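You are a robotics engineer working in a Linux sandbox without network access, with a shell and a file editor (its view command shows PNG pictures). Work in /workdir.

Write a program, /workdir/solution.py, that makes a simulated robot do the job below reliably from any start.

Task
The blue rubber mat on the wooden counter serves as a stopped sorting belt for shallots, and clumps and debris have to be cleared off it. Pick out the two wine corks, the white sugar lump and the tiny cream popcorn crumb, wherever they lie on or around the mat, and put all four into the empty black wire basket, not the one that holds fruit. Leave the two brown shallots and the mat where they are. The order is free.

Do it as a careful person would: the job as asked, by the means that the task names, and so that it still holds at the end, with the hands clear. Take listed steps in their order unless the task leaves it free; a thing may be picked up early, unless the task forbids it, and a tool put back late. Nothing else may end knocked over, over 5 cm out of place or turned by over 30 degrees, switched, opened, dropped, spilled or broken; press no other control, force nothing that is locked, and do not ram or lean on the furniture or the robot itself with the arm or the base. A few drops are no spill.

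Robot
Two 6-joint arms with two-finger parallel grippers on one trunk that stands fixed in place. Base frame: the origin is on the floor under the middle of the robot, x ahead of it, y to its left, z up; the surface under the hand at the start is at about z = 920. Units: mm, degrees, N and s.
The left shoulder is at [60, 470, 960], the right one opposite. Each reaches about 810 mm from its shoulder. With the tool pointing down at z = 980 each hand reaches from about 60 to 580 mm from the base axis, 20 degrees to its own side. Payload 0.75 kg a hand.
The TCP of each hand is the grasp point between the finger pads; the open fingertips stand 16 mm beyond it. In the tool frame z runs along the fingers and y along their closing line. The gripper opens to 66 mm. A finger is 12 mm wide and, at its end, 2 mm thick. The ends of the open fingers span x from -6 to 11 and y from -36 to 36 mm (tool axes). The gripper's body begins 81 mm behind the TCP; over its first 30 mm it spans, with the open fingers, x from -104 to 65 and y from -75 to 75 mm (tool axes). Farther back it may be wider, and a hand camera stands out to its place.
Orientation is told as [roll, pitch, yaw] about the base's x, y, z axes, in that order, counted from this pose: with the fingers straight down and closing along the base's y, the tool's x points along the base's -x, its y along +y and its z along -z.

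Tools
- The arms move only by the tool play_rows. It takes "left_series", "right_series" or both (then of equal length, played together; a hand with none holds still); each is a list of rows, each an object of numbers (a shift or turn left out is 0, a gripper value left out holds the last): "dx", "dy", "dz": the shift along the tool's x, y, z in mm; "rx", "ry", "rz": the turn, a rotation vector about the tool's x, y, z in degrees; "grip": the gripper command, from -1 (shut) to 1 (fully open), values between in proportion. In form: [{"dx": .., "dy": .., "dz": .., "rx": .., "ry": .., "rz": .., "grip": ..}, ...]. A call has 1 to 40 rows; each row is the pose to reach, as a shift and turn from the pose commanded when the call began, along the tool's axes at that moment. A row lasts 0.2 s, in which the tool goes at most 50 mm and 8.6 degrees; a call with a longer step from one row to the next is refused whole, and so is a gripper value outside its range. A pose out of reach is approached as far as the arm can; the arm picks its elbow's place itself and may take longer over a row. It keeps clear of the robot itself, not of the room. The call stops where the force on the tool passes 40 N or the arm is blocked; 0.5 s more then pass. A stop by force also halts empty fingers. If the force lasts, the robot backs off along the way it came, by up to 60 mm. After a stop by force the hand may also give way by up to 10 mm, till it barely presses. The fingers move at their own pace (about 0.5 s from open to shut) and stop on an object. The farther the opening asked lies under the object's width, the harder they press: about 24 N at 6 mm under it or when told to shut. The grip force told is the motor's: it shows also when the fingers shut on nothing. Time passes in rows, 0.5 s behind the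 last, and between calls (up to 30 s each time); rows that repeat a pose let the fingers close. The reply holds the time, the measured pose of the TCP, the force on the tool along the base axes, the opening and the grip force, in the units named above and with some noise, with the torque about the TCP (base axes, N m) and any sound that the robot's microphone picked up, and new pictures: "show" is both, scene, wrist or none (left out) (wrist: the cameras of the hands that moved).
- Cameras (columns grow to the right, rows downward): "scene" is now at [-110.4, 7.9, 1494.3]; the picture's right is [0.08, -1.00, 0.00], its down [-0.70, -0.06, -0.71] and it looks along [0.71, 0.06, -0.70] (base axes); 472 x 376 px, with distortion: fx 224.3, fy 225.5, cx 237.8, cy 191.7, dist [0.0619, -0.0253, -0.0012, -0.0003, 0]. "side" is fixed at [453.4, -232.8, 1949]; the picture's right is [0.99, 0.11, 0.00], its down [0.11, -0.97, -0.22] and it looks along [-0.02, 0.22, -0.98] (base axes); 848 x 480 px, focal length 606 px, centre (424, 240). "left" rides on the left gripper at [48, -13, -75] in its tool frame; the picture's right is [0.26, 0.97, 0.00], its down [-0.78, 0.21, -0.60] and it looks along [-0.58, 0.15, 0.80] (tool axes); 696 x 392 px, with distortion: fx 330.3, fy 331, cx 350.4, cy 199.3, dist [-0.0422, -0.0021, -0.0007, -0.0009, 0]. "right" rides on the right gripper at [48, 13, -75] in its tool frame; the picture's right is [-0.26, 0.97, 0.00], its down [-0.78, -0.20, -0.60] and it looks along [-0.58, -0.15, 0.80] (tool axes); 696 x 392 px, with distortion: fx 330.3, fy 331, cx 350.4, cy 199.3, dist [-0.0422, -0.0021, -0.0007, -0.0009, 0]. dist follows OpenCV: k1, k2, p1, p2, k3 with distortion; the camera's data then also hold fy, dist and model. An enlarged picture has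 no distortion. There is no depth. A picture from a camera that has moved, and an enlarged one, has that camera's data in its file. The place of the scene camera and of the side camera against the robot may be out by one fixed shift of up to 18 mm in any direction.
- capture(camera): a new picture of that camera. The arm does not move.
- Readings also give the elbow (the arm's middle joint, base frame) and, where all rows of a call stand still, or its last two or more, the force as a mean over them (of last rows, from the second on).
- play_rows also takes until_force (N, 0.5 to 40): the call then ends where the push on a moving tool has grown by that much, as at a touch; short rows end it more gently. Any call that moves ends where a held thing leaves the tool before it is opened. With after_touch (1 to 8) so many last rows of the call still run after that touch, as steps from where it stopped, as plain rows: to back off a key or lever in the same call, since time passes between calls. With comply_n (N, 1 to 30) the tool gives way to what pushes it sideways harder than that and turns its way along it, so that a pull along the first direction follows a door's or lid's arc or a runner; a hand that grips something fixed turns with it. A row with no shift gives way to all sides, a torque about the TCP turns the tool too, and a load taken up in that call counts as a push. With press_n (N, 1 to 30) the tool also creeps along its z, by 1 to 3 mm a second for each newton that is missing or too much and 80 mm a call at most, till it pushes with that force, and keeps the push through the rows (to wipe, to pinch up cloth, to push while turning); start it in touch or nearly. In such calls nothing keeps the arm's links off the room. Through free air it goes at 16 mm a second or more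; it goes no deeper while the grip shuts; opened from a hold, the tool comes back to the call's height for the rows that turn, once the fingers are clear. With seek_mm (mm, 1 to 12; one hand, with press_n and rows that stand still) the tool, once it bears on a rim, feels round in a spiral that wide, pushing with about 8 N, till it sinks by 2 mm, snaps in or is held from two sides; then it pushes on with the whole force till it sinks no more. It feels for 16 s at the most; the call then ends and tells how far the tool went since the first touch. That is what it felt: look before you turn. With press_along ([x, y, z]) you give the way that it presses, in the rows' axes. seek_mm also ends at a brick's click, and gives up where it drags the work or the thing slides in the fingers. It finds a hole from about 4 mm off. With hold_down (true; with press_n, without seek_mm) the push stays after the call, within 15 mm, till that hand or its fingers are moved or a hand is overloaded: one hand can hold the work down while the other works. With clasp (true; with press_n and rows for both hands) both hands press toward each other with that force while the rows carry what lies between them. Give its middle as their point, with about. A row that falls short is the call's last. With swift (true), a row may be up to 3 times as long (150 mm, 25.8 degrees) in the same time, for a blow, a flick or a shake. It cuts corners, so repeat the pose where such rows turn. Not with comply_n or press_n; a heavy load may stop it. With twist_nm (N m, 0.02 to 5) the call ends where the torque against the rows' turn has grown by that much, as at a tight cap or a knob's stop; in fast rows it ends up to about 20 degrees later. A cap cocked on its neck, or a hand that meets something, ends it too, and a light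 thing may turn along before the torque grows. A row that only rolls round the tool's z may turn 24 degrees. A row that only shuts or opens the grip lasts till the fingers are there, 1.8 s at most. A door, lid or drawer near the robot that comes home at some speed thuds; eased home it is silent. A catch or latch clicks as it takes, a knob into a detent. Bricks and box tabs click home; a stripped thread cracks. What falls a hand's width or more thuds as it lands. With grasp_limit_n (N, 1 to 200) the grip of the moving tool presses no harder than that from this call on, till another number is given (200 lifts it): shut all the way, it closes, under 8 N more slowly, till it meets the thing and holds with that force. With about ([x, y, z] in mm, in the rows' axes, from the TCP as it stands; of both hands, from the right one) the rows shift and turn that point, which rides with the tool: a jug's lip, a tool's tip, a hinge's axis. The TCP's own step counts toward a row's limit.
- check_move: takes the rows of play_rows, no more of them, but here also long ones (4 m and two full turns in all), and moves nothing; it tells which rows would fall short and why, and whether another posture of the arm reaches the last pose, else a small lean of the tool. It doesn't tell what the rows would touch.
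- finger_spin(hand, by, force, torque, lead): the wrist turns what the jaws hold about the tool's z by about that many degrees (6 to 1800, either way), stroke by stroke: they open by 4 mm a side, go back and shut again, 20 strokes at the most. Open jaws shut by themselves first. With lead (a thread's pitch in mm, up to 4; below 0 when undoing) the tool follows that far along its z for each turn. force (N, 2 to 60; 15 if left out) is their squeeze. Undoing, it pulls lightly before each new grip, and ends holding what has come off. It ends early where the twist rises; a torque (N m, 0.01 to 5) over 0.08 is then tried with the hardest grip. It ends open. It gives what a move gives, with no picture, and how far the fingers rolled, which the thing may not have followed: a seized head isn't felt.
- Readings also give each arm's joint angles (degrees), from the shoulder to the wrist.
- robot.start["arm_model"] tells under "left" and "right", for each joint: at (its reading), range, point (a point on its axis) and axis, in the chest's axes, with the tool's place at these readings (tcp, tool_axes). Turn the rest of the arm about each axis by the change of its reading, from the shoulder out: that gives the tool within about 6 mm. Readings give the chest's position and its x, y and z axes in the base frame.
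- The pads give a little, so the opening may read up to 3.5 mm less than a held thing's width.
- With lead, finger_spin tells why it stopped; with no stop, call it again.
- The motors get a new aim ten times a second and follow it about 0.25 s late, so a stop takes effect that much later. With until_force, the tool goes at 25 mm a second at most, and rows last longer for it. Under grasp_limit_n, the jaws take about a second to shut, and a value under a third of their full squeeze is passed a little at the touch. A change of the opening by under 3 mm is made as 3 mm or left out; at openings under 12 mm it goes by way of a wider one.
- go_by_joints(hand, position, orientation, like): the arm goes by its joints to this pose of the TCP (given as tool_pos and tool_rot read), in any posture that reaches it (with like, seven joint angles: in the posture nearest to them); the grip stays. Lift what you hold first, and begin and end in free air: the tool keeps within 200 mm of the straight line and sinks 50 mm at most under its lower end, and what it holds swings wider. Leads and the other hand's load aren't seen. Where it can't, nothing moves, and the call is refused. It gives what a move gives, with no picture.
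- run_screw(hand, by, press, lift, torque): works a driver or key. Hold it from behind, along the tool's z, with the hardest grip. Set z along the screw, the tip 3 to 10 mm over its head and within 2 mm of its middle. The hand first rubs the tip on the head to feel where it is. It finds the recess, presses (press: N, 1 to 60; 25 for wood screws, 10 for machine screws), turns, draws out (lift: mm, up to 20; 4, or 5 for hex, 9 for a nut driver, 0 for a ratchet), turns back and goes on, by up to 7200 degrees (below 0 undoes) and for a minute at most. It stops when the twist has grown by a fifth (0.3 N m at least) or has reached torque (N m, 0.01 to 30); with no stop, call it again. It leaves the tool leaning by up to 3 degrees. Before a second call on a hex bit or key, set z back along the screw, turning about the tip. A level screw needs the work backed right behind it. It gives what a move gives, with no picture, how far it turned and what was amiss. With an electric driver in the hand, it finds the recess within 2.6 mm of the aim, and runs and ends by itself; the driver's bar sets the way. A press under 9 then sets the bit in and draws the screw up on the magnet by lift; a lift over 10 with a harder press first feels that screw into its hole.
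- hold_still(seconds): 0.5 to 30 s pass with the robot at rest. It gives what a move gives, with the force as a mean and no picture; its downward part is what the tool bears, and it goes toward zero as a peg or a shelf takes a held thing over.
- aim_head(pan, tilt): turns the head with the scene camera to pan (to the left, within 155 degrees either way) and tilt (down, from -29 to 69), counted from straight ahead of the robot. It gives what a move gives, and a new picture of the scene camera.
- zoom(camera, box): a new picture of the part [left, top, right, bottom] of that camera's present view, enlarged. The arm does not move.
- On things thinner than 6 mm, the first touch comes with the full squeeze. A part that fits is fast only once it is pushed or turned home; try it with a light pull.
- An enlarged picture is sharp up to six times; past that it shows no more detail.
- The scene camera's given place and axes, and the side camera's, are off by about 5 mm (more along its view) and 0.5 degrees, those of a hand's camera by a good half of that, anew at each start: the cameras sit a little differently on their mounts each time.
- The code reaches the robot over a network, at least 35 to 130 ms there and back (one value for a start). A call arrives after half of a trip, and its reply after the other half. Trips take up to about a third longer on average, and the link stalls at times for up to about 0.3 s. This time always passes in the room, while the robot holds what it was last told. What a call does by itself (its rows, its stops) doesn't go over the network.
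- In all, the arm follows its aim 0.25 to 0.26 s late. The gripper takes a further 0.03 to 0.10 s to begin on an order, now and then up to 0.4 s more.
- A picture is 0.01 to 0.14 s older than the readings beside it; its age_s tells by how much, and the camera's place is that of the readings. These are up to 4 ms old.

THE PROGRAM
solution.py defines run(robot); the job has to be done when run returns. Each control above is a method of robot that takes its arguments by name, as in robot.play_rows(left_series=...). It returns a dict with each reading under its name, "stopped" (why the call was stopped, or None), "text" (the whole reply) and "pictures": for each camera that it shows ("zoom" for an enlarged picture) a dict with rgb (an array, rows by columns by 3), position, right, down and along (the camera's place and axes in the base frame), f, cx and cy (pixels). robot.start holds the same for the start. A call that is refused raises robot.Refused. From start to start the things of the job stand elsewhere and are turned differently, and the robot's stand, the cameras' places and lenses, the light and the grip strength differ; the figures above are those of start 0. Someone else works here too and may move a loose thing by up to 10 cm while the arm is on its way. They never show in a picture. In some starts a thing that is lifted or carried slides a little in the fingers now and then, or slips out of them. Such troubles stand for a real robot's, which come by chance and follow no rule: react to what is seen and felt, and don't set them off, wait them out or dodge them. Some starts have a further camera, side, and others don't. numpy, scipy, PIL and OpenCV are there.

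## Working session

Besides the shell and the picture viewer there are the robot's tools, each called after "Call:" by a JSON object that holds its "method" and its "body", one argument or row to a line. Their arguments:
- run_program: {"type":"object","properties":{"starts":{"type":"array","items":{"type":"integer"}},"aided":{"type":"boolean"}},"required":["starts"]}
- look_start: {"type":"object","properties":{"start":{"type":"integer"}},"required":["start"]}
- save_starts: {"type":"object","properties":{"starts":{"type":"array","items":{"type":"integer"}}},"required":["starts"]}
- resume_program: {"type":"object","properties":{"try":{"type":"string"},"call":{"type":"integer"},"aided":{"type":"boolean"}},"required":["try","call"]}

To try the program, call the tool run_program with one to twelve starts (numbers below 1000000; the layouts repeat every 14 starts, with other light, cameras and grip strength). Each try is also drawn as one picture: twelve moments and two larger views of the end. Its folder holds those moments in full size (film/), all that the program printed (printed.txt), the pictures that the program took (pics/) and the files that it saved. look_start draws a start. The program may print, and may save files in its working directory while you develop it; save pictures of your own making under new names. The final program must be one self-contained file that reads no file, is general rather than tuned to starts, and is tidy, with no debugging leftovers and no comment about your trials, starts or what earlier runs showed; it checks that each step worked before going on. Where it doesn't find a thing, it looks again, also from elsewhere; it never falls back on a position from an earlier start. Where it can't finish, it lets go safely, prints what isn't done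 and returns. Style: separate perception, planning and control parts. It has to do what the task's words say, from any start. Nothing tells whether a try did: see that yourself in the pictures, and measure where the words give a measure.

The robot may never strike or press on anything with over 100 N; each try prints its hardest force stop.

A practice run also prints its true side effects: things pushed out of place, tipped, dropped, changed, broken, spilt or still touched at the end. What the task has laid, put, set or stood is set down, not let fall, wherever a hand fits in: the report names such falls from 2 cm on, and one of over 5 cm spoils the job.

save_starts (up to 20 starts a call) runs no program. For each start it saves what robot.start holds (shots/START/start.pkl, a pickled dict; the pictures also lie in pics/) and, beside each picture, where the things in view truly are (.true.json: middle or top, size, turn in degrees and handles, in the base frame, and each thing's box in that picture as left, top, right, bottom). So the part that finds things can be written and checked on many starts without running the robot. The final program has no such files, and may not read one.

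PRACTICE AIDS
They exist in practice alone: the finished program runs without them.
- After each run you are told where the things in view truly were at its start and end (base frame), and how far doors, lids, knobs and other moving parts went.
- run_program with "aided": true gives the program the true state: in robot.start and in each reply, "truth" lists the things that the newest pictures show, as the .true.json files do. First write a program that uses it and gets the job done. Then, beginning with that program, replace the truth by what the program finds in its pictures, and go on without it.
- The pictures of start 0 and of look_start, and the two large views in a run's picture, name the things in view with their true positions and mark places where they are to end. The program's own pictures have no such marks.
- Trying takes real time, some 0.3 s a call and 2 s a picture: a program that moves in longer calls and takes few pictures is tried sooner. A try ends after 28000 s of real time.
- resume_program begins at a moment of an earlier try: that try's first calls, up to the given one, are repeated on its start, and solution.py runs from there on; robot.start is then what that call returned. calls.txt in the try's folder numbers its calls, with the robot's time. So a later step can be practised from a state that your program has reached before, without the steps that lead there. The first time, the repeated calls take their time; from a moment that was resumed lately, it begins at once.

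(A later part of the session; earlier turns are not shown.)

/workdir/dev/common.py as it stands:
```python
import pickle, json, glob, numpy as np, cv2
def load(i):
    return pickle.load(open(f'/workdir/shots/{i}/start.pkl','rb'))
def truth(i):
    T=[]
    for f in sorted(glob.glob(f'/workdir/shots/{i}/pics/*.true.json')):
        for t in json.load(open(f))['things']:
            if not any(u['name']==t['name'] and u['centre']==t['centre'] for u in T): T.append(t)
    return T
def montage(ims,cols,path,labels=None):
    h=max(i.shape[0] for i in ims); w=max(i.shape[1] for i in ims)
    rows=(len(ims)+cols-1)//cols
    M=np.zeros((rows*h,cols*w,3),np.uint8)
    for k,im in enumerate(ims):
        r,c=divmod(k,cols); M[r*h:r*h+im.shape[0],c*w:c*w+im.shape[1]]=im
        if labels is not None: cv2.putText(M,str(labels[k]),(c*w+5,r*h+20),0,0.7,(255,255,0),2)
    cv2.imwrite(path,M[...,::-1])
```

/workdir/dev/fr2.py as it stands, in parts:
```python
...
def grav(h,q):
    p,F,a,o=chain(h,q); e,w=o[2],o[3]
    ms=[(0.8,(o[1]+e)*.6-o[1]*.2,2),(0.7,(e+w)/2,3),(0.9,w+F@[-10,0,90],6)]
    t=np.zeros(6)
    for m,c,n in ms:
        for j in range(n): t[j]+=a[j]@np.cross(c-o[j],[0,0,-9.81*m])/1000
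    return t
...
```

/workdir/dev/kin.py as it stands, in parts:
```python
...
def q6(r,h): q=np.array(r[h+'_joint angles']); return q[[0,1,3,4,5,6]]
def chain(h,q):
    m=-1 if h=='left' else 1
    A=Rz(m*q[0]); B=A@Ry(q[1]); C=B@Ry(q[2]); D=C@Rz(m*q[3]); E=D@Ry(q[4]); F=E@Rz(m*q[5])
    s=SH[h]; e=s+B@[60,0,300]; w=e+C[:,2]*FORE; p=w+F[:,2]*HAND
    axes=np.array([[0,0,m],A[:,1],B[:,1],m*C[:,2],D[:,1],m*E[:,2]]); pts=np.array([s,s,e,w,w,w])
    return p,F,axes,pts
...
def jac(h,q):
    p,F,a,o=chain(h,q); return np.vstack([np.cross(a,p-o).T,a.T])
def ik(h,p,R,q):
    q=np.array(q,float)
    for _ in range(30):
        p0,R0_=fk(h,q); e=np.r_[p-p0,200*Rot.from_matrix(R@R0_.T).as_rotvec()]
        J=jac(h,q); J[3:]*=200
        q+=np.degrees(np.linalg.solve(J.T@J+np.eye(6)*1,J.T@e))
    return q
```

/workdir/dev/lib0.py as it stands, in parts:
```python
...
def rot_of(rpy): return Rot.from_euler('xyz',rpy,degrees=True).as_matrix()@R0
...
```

View /workdir/view/a.png

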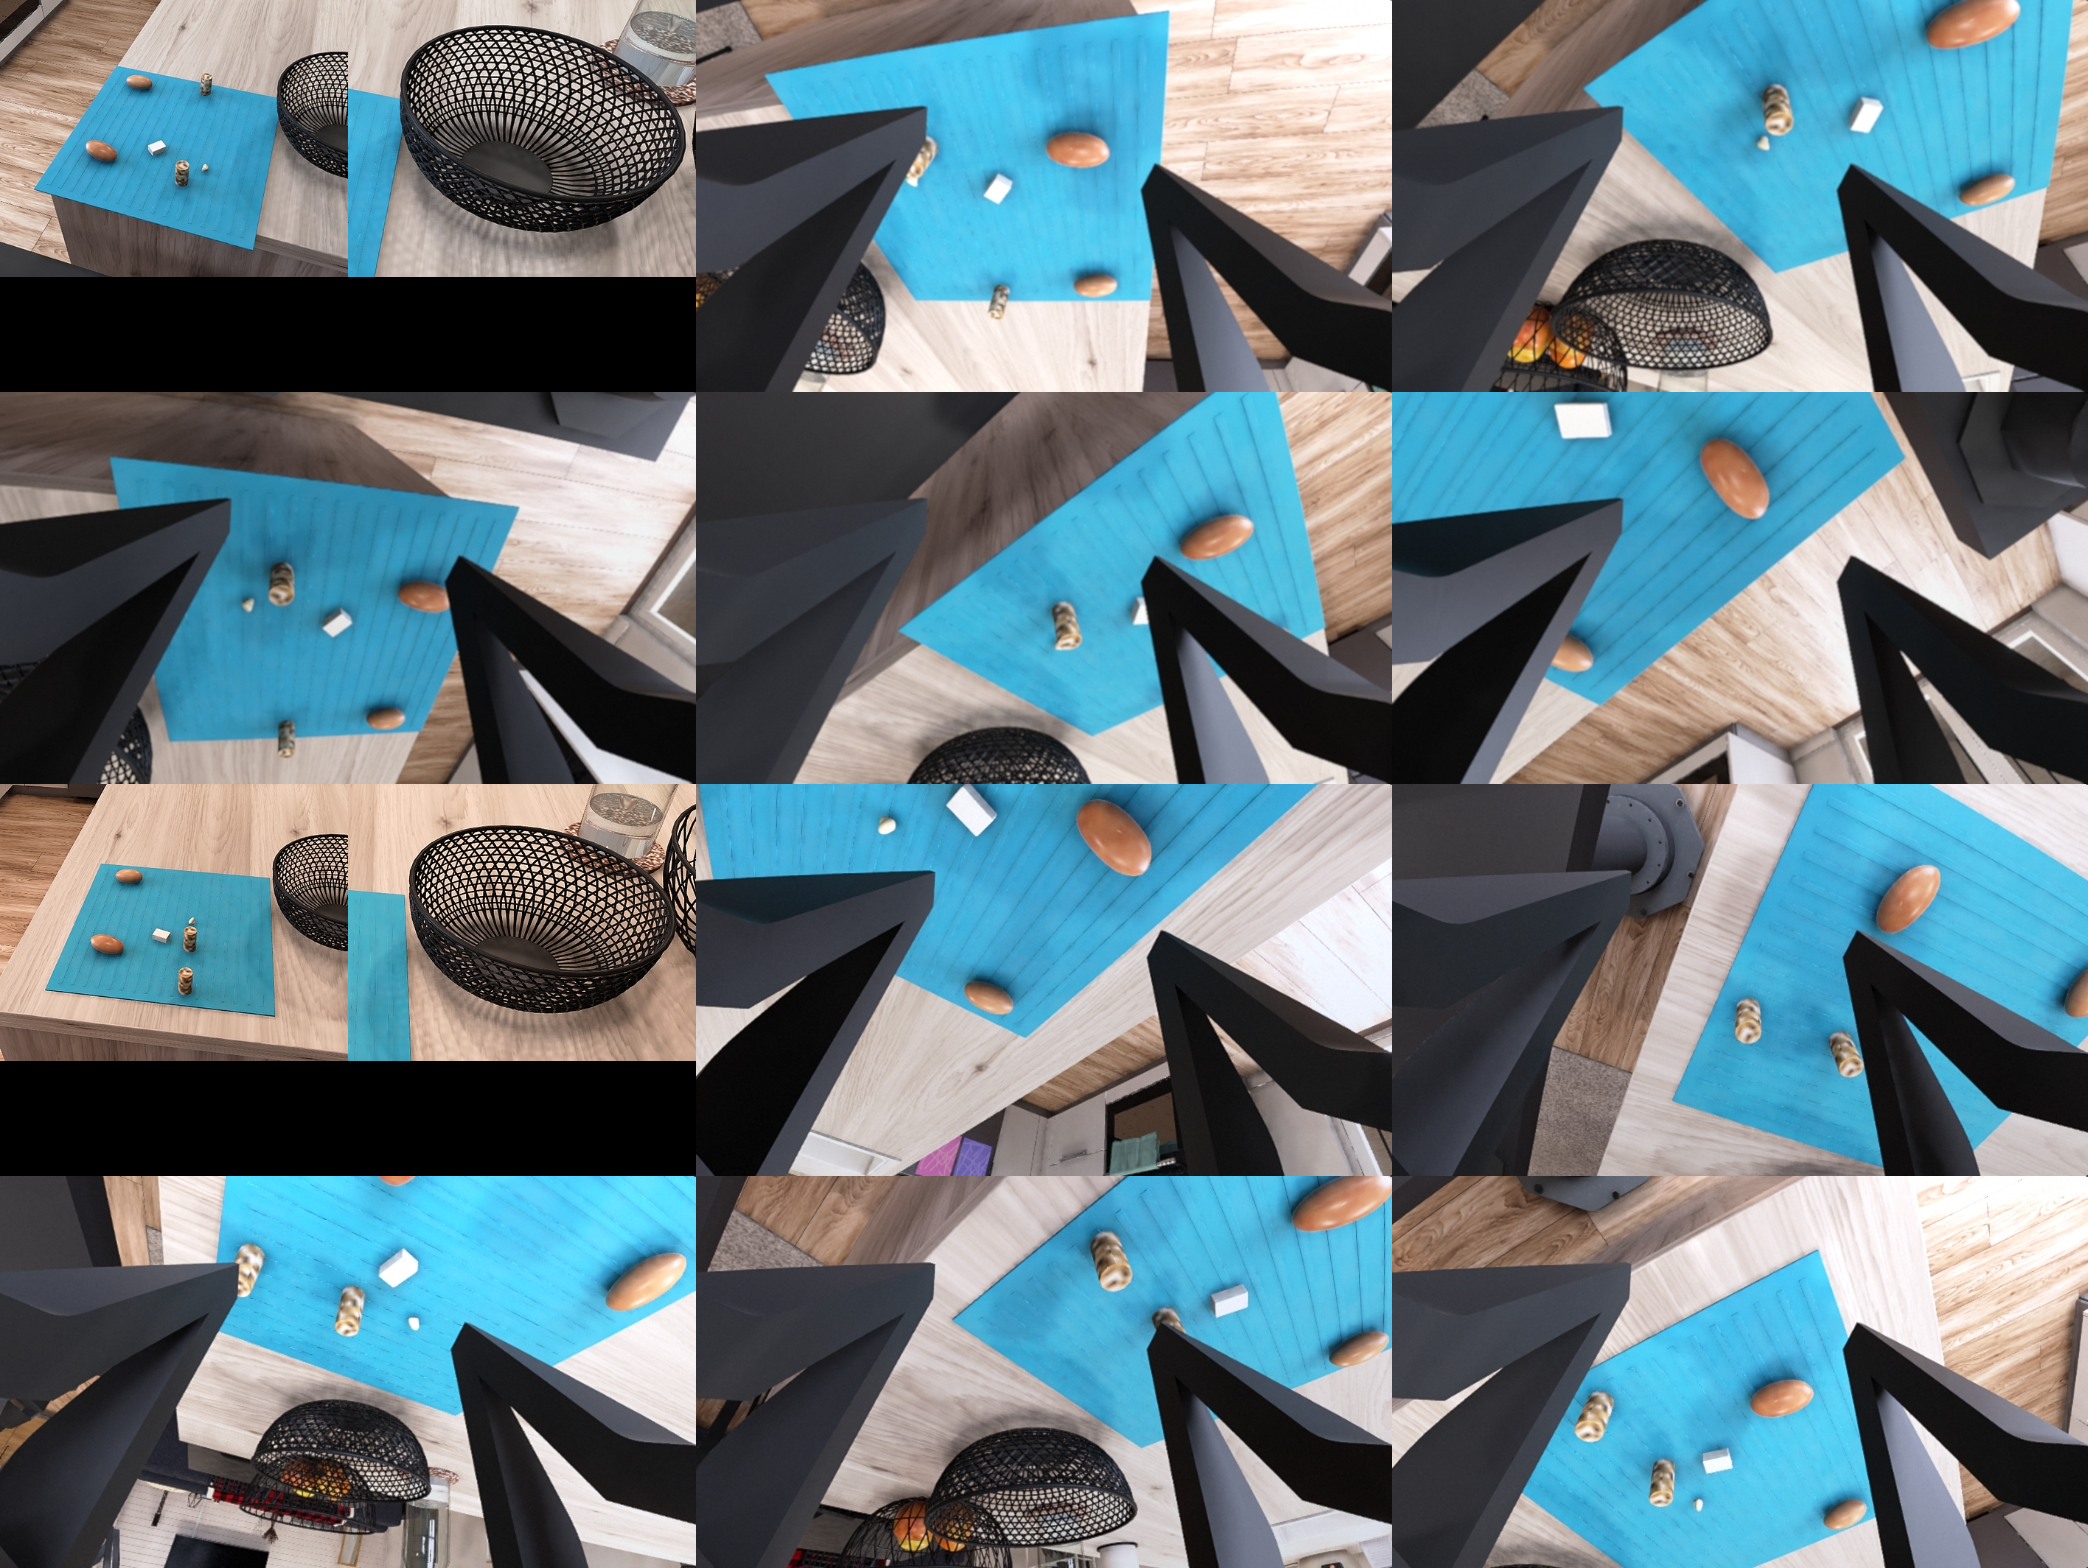

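```bash
cd /workdir/dev; export OMP_NUM_THREADS=1 OPENBLAS_NUM_THREADS=1; cat > fr3.py <<'E'
from fr2 import *
for run in sys.argv[1:]:
  L=pickle.load(open(run+'/log.pkl','rb'))
  for h in ('left','right'):
    r=L[0]; q=q6(r,h); p0,Rr=np.array(r[h+'_tool_pos']),rot_of(r[h+'_tool_rot'])
    S=[];pc=np.zeros(3);Rc=np.eye(3)
    for r in L:
        if 'cmd' in r and r['cmd'][0]==h:
            _,d,w=r['cmd']; pc=pc+Rc@d; Rc=Rc@Rot.from_rotvec(w,degrees=True).as_matrix()
            qn=q6(r,h); p,F,a,o=chain(h,qn); u=np.array([a[1][1],-a[1][0],0])
            load=np.array([0,(o[3]-o[1])@u/600,(o[3]-o[2])@u/300,0,F[:,2]@u,0])
            S.append((pc,Rc,qn,qn-q,np.array(r[h+'_tool_pos']),rot_of(r[h+'_tool_rot']),jac(h,qn),grav(h,qn),load)); q=qn
    def lags(x):
        P=p0+x[:3]; R=Rot.from_rotvec(x[3:6],degrees=True).as_matrix()@Rr
        out=[]
        for pc,Rc,qn,dq,p,Rm,J,g,F in S: out.append(ik(h,P+R@pc,R@Rc,qn)-ik(h,p,Rm,qn))
        return np.array(out)
    def lags(x):
        P=p0+x[:3]; R=Rot.from_rotvec(x[3:6],degrees=True).as_matrix()@Rr
        return np.array([np.degrees(np.linalg.solve(J,np.r_[P+R@pc-p,Rot.from_matrix(R@Rc@Rm.T).as_rotvec()])) for pc,Rc,qn,dq,p,Rm,J,g,F in S])
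    DQ=np.array([s[3] for s in S]); G=np.array([s[7] for s in S]); ok=abs(DQ)>1.5
    def res(x):
        m=(x[6:12]+x[18:24]*abs(G))*np.sign(DQ)+x[12:18]*G
        return np.r_[((lags(x)-m)*ok).ravel(),x[12:24]*.05]
    s=least_squares(res,np.zeros(24),loss='soft_l1',f_scale=.1); x=s.x
    print(run[-6:],h,'p0',x[:6],'\n fric',x[6:12],'\n fricG',x[18:24].round(3)*10,'\n grav',x[12:18]*10,'\n mad',np.median(abs(s.fun[:-12].reshape(-1,6)),0)*1.5, 'G range',G.min(0),G.max(0))
E
python3 fr3.py ../runs/004_start0 ../runs/004_start9; cat ../runs/005_start0/printed.txt | cut -c1-220; python3 -c "
import pickle,numpy as np
L=pickle.load(open('../runs/005_start0/log.pkl','rb'))
for d in L[:30]:
    if 'right_tool_pos' in d: print(d['tag'],d['time'],d['right_tool_pos'],d['right_joint angles'])
print({k:v for k,v in L[0]['pictures']['left'].items() if k!='rgb'})
"
```

```text
start0 left p0 [-1.64  1.55  3.49 -0.56 -0.45 -0.01] 
 fric [ 0.12  0.53 -1.13  0.13  0.17  0.21] 
 fricG [ 0.    0.6   4.52 -0.08 -4.08 -4.17] 
 grav [-0.   -1.51 -0.82 -4.91 -3.22 -9.55] 
 mad [0.04 0.08 0.06 0.05 0.06 0.07] G range [ 0.    1.64  3.23 -0.08 -0.11 -0.02] [0.   7.82 3.99 0.28 0.32 0.01]
start0 right p0 [ 0.03  0.71  2.6  -0.1  -0.66  0.08] 
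 fric [ 0.14  0.66 -0.16  0.16  0.07  0.2 ] 
 fricG [-0.    0.71  1.65 -0.33  5.92  6.37] 
 grav [-0.   -1.7  -1.13 -3.31 -5.59 -6.03] 
 mad [0.05 0.03 0.12 0.04 0.06 0.1 ] G range [ 0.    1.8   3.33 -0.31  0.05 -0.01] [0.   8.19 4.03 0.32 0.42 0.01]
start9 left p0 [-0.25 -0.86  2.63  0.36 -0.45 -0.03] 
 fric [ 0.09  0.73 -0.94  0.01  0.15  0.27] 
 fricG [-0.    0.4   4.07  0.13  4.75 -0.66] 
 grav [ 0.   -1.42 -0.85 -6.96  0.31 -8.87] 
 mad [0.02 0.04 0.18 0.05 0.04 0.1 ] G range [ 0.    1.79  3.32 -0.33 -0.09 -0.02] [0.   8.07 3.91 0.29 0.33 0.01]
start9 right p0 [-0.64  1.16  2.07  0.02 -0.57 -0.11] 
 fric [ 0.14  0.35 -0.08  0.11  0.22  0.17] 
 fricG [ 0.    1.08  1.53 -2.57  4.6   4.61] 
 grav [ -0.    -1.48  -1.52  -8.72  -0.97 -10.38] 
 mad [0.05 0.05 0.12 0.01 0.09 0.12] G range [ 0.    1.62  3.31 -0.26  0.01 -0.01] [0.   7.6  4.1  0.28 0.43 0.01]
left t 2.2 err [ 1.3 -0.1 -0.2] [-0.5  0.4  0.1] F [8.5, -0.7, 11.6] q [-0.4, -27.9, 0.0, 97.1, 0.5, 111.3, -0.2] None
right t 4.1 err [ 2.2 -1.1 -1.3] [-0.6  0.6 -0.3] F [8.2, 2.1, 8.9] q [17.3, -36.5, 0.0, 110.8, 7.1, 87.8, -21.5] None
right t 5.2 err [-4.8  0.4 -3. ] [-0.2  0.1  0.4] F [0.0, -2.7, -7.6] q [33.7, -36.8, 0.0, 110.4, 3.3, 76.9, -6.6] None
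right t 7.3 err [-0.7 -1.5  5.9] [ 0.2 -0.6  0.4] F [-12.8, -10.2, -10.0] q [38.3, 34.6, 0.0, 18.7, 0.2, 116.1, -2.0] None
right t 13.4 err [-2.7 -1.3 -1.4] [-0.6  0.8 -0.2] F [3.7, 3.0, 2.1] q [37.5, 27.8, 0.0, 52.7, 0.7, 80.7, -2.3] None
right t 20.2 err [4.9 0.8 1. ] [ 0.2 -0.6 -0.6] F [9.9, 7.6, 6.5] q [43.8, -16.5, 0.0, 95.2, 7.9, 71.9, -16.4] None
right t 22.1 err [-7.2 -3.6  9.1] [ 0.7 -0.8  0.3] F [-6.6, -16.2, -11.1] q [67.3, 34.0, 0.0, 19.3, -0.5, 115.8, -0.4] None
right t 28.3 err [ -1.    2.5 -15. ] [-1.5  0.6  0.1] F [8.5, 22.8, 7.5] q [65.8, 30.0, 0.0, 51.4, 0.4, 80.2, -1.3] None
right t 34.2 err [ 2.  -4.2 13.8] [ 1.8 -0.9 -0. ] F [-10.5, -25.2, -13.2] q [66.6, 34.1, 0.0, 36.6, -0.1, 107.2, -0.4] None
right t 40.1 err [ 1.5  3.2 -3.2] [-0.2 -0.1 -0.1] F [5.5, 11.9, 6.4] q [67.7, 34.3, 0.0, 40.2, 0.0, 113.7, 0.8] None
right t 45.9 err [ -2.4   2.3 -11.3] [-1.4  0.7  0. ] F [11.3, 28.4, 9.7] q [67.3, 32.4, 0.0, 44.7, 0.1, 100.5, 0.2] None
right t 51.8 err [-1.4  0.8 -0.6] [-0.4  0.3  0.2] F [9.8, 24.1, 4.3] q [65.7, 27.9, 0.0, 62.0, 0.7, 70.6, -1.7] None
time: 57.8
left_tool_pos: [249.1, 471.4, 1158.6]
left_tool_rot: [-0.6, 0.1, 0.3]
left_force: [1.6, -1.1, 0.6]
left_torque: [0.01, 0.01, 0.04]
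left_gripper_width: 66.0
left_grasp_force: 0.0
left_joint angles: [-1.0, -28.5, 0.0, 97.7, 0.6, 111.0, -0.5]
left_elbow: [-31.0, 468.0, 1251.9]
right_tool_pos: [301.6, -92.7, 1103.9]
right_tool_rot: [-0.3, -18.2, 50.4]
right_force: [8.7, 15.2, 5.7]
right_torque: [0.37, -0.11, 0.03]
right_gripper_width: 66.0
right_grasp_force: 0.1
right_joint angles: [58.6, 5.7, 0.0, 76.4, -2.9, 79.9, 8.2]
right_elbow: [106.0, -394.0, 1253.0]
chest position: [0.1, 0.0, 960.0]
chest axes: [[1.0, 0.0, 0.0], [0.0, 1.0, 0.0], [0.0, 0.0, 1.0]]
head pan, tilt: [4.6, 44.7]
time: 58.5
left_tool_pos: [249.1, 471.4, 1158.6]
left_tool_rot: [-0.6, 0.1, 0.3]
left_force: [1.5, 0.6, 0.2]
left_mean force: [1.64, 0.1, 0.54]
left_torque: [-0.02, 0.0, 0.02]
left_gripper_width: 66.0
left_grasp_force: 0.0
left_joint angles: [-1.0, -28.5, 0.0, 97.7, 0.6, 111.0, -0.5]
left_elbow: [-31.0, 468.0, 1251.9]
right_tool_pos: [301.4, -93.7, 1103.5]
right_tool_rot: [-0.3, -18.1, 50.4]
right_force: [8.7, 15.7, 5.0]
right_mean force: [9.21, 16.0, 6.09]
right_torque: [0.32, -0.09, 0.1]
right_gripper_width: 66.0
right_grasp_force: 0.0
right_joint angles: [58.6, 5.6, 0.0, 76.6, -2.9, 79.9, 8.3]
right_elbow: [106.0, -394.0, 1253.0]
right joints allow a turn about the tool's z of: [160.0, -180.0]
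chest position: [0.1, 0.0, 960.0]
chest axes: [[1.0, 0.0, 0.0], [0.0, 1.0, 0.0], [0.0, 0.0, 1.0]]
head pan, tilt: [4.6, 44.7]
start 0.0 [300.3, -470.0, 1158.5] [-0.1, -19.3, 0.0, 90.7, 0.1, 108.9, 0.1]
move 2.2 [300.3, -470.0, 1158.6] [-0.1, -19.3, 0.0, 90.7, 0.1, 109.0, 0.1]
move 4.1 [262.2, -381.1, 1128.7] [17.3, -36.5, 0.0, 110.8, 7.1, 87.8, -21.5]
move 5.2 [265.2, -319.6, 1147.0] [33.7, -36.8, 0.0, 110.4, 3.3, 76.9, -6.6]
move 7.3 [449.3, -161.5, 1155.9] [38.3, 34.6, 0.0, 18.7, 0.2, 116.1, -2.0]
hold 8.4 [452.1, -159.1, 1150.5] [38.4, 35.8, 0.0, 17.6, 0.2, 116.3, -2.0]
hold 9.5 [452.1, -159.0, 1150.3] [38.4, 35.8, 0.0, 17.7, 0.2, 116.3, -2.0]
hold 12.0 [451.9, -158.9, 1150.1] [38.4, 35.8, 0.0, 17.8, 0.1, 116.3, -2.0]
move 13.4 [497.3, -131.3, 1058.6] [37.5, 27.8, 0.0, 52.7, 0.7, 80.7, -2.3]
hold 14.5 [498.2, -130.5, 1057.4] [37.5, 27.7, 0.0, 53.0, 0.7, 80.0, -2.3]
hold 15.6 [498.3, -130.5, 1057.6] [37.5, 27.7, 0.0, 53.0, 0.7, 79.9, -2.3]
hold 18.2 [498.5, -130.5, 1057.9] [37.5, 27.7, 0.0, 53.0, 0.7, 79.9, -2.3]
move 20.2 [304.9, -199.2, 1151.0] [43.8, -16.5, 0.0, 95.2, 7.9, 71.9, -16.4]
move 22.1 [252.8, -13.6, 1159.1] [67.3, 34.0, 0.0, 19.3, -0.5, 115.8, -0.4]
hold 23.2 [252.4, -12.5, 1158.0] [67.4, 36.1, 0.0, 15.4, -0.5, 118.0, -0.4]
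hold 24.3 [252.6, -12.2, 1156.4] [67.4, 36.2, 0.0, 15.5, -0.5, 118.0, -0.4]
hold 26.9 [252.6, -12.1, 1155.9] [67.4, 36.2, 0.0, 15.6, -0.5, 118.0, -0.4]
move 28.3 [289.0, 42.5, 1045.0] [65.8, 30.0, 0.0, 51.4, 0.4, 80.2, -1.3]
{'position': array([ 225.3,  212. , 1287.7]), 'right': array([-0.2562,  0.9666,  0.0078]), 'down': array([0.7803, 0.202 , 0.592 ]), 'along': array([ 0.5706,  0.1577, -0.8059]), 'f': 330.3, 'cx': 350.4, 'cy': 199.3, 'fy': 331.0, 'dist': array([-0.0422, -0.0021, -0.0007, -0.0009,  0.    ]), 'model': 'radial', 'age_s': 0.015}
```

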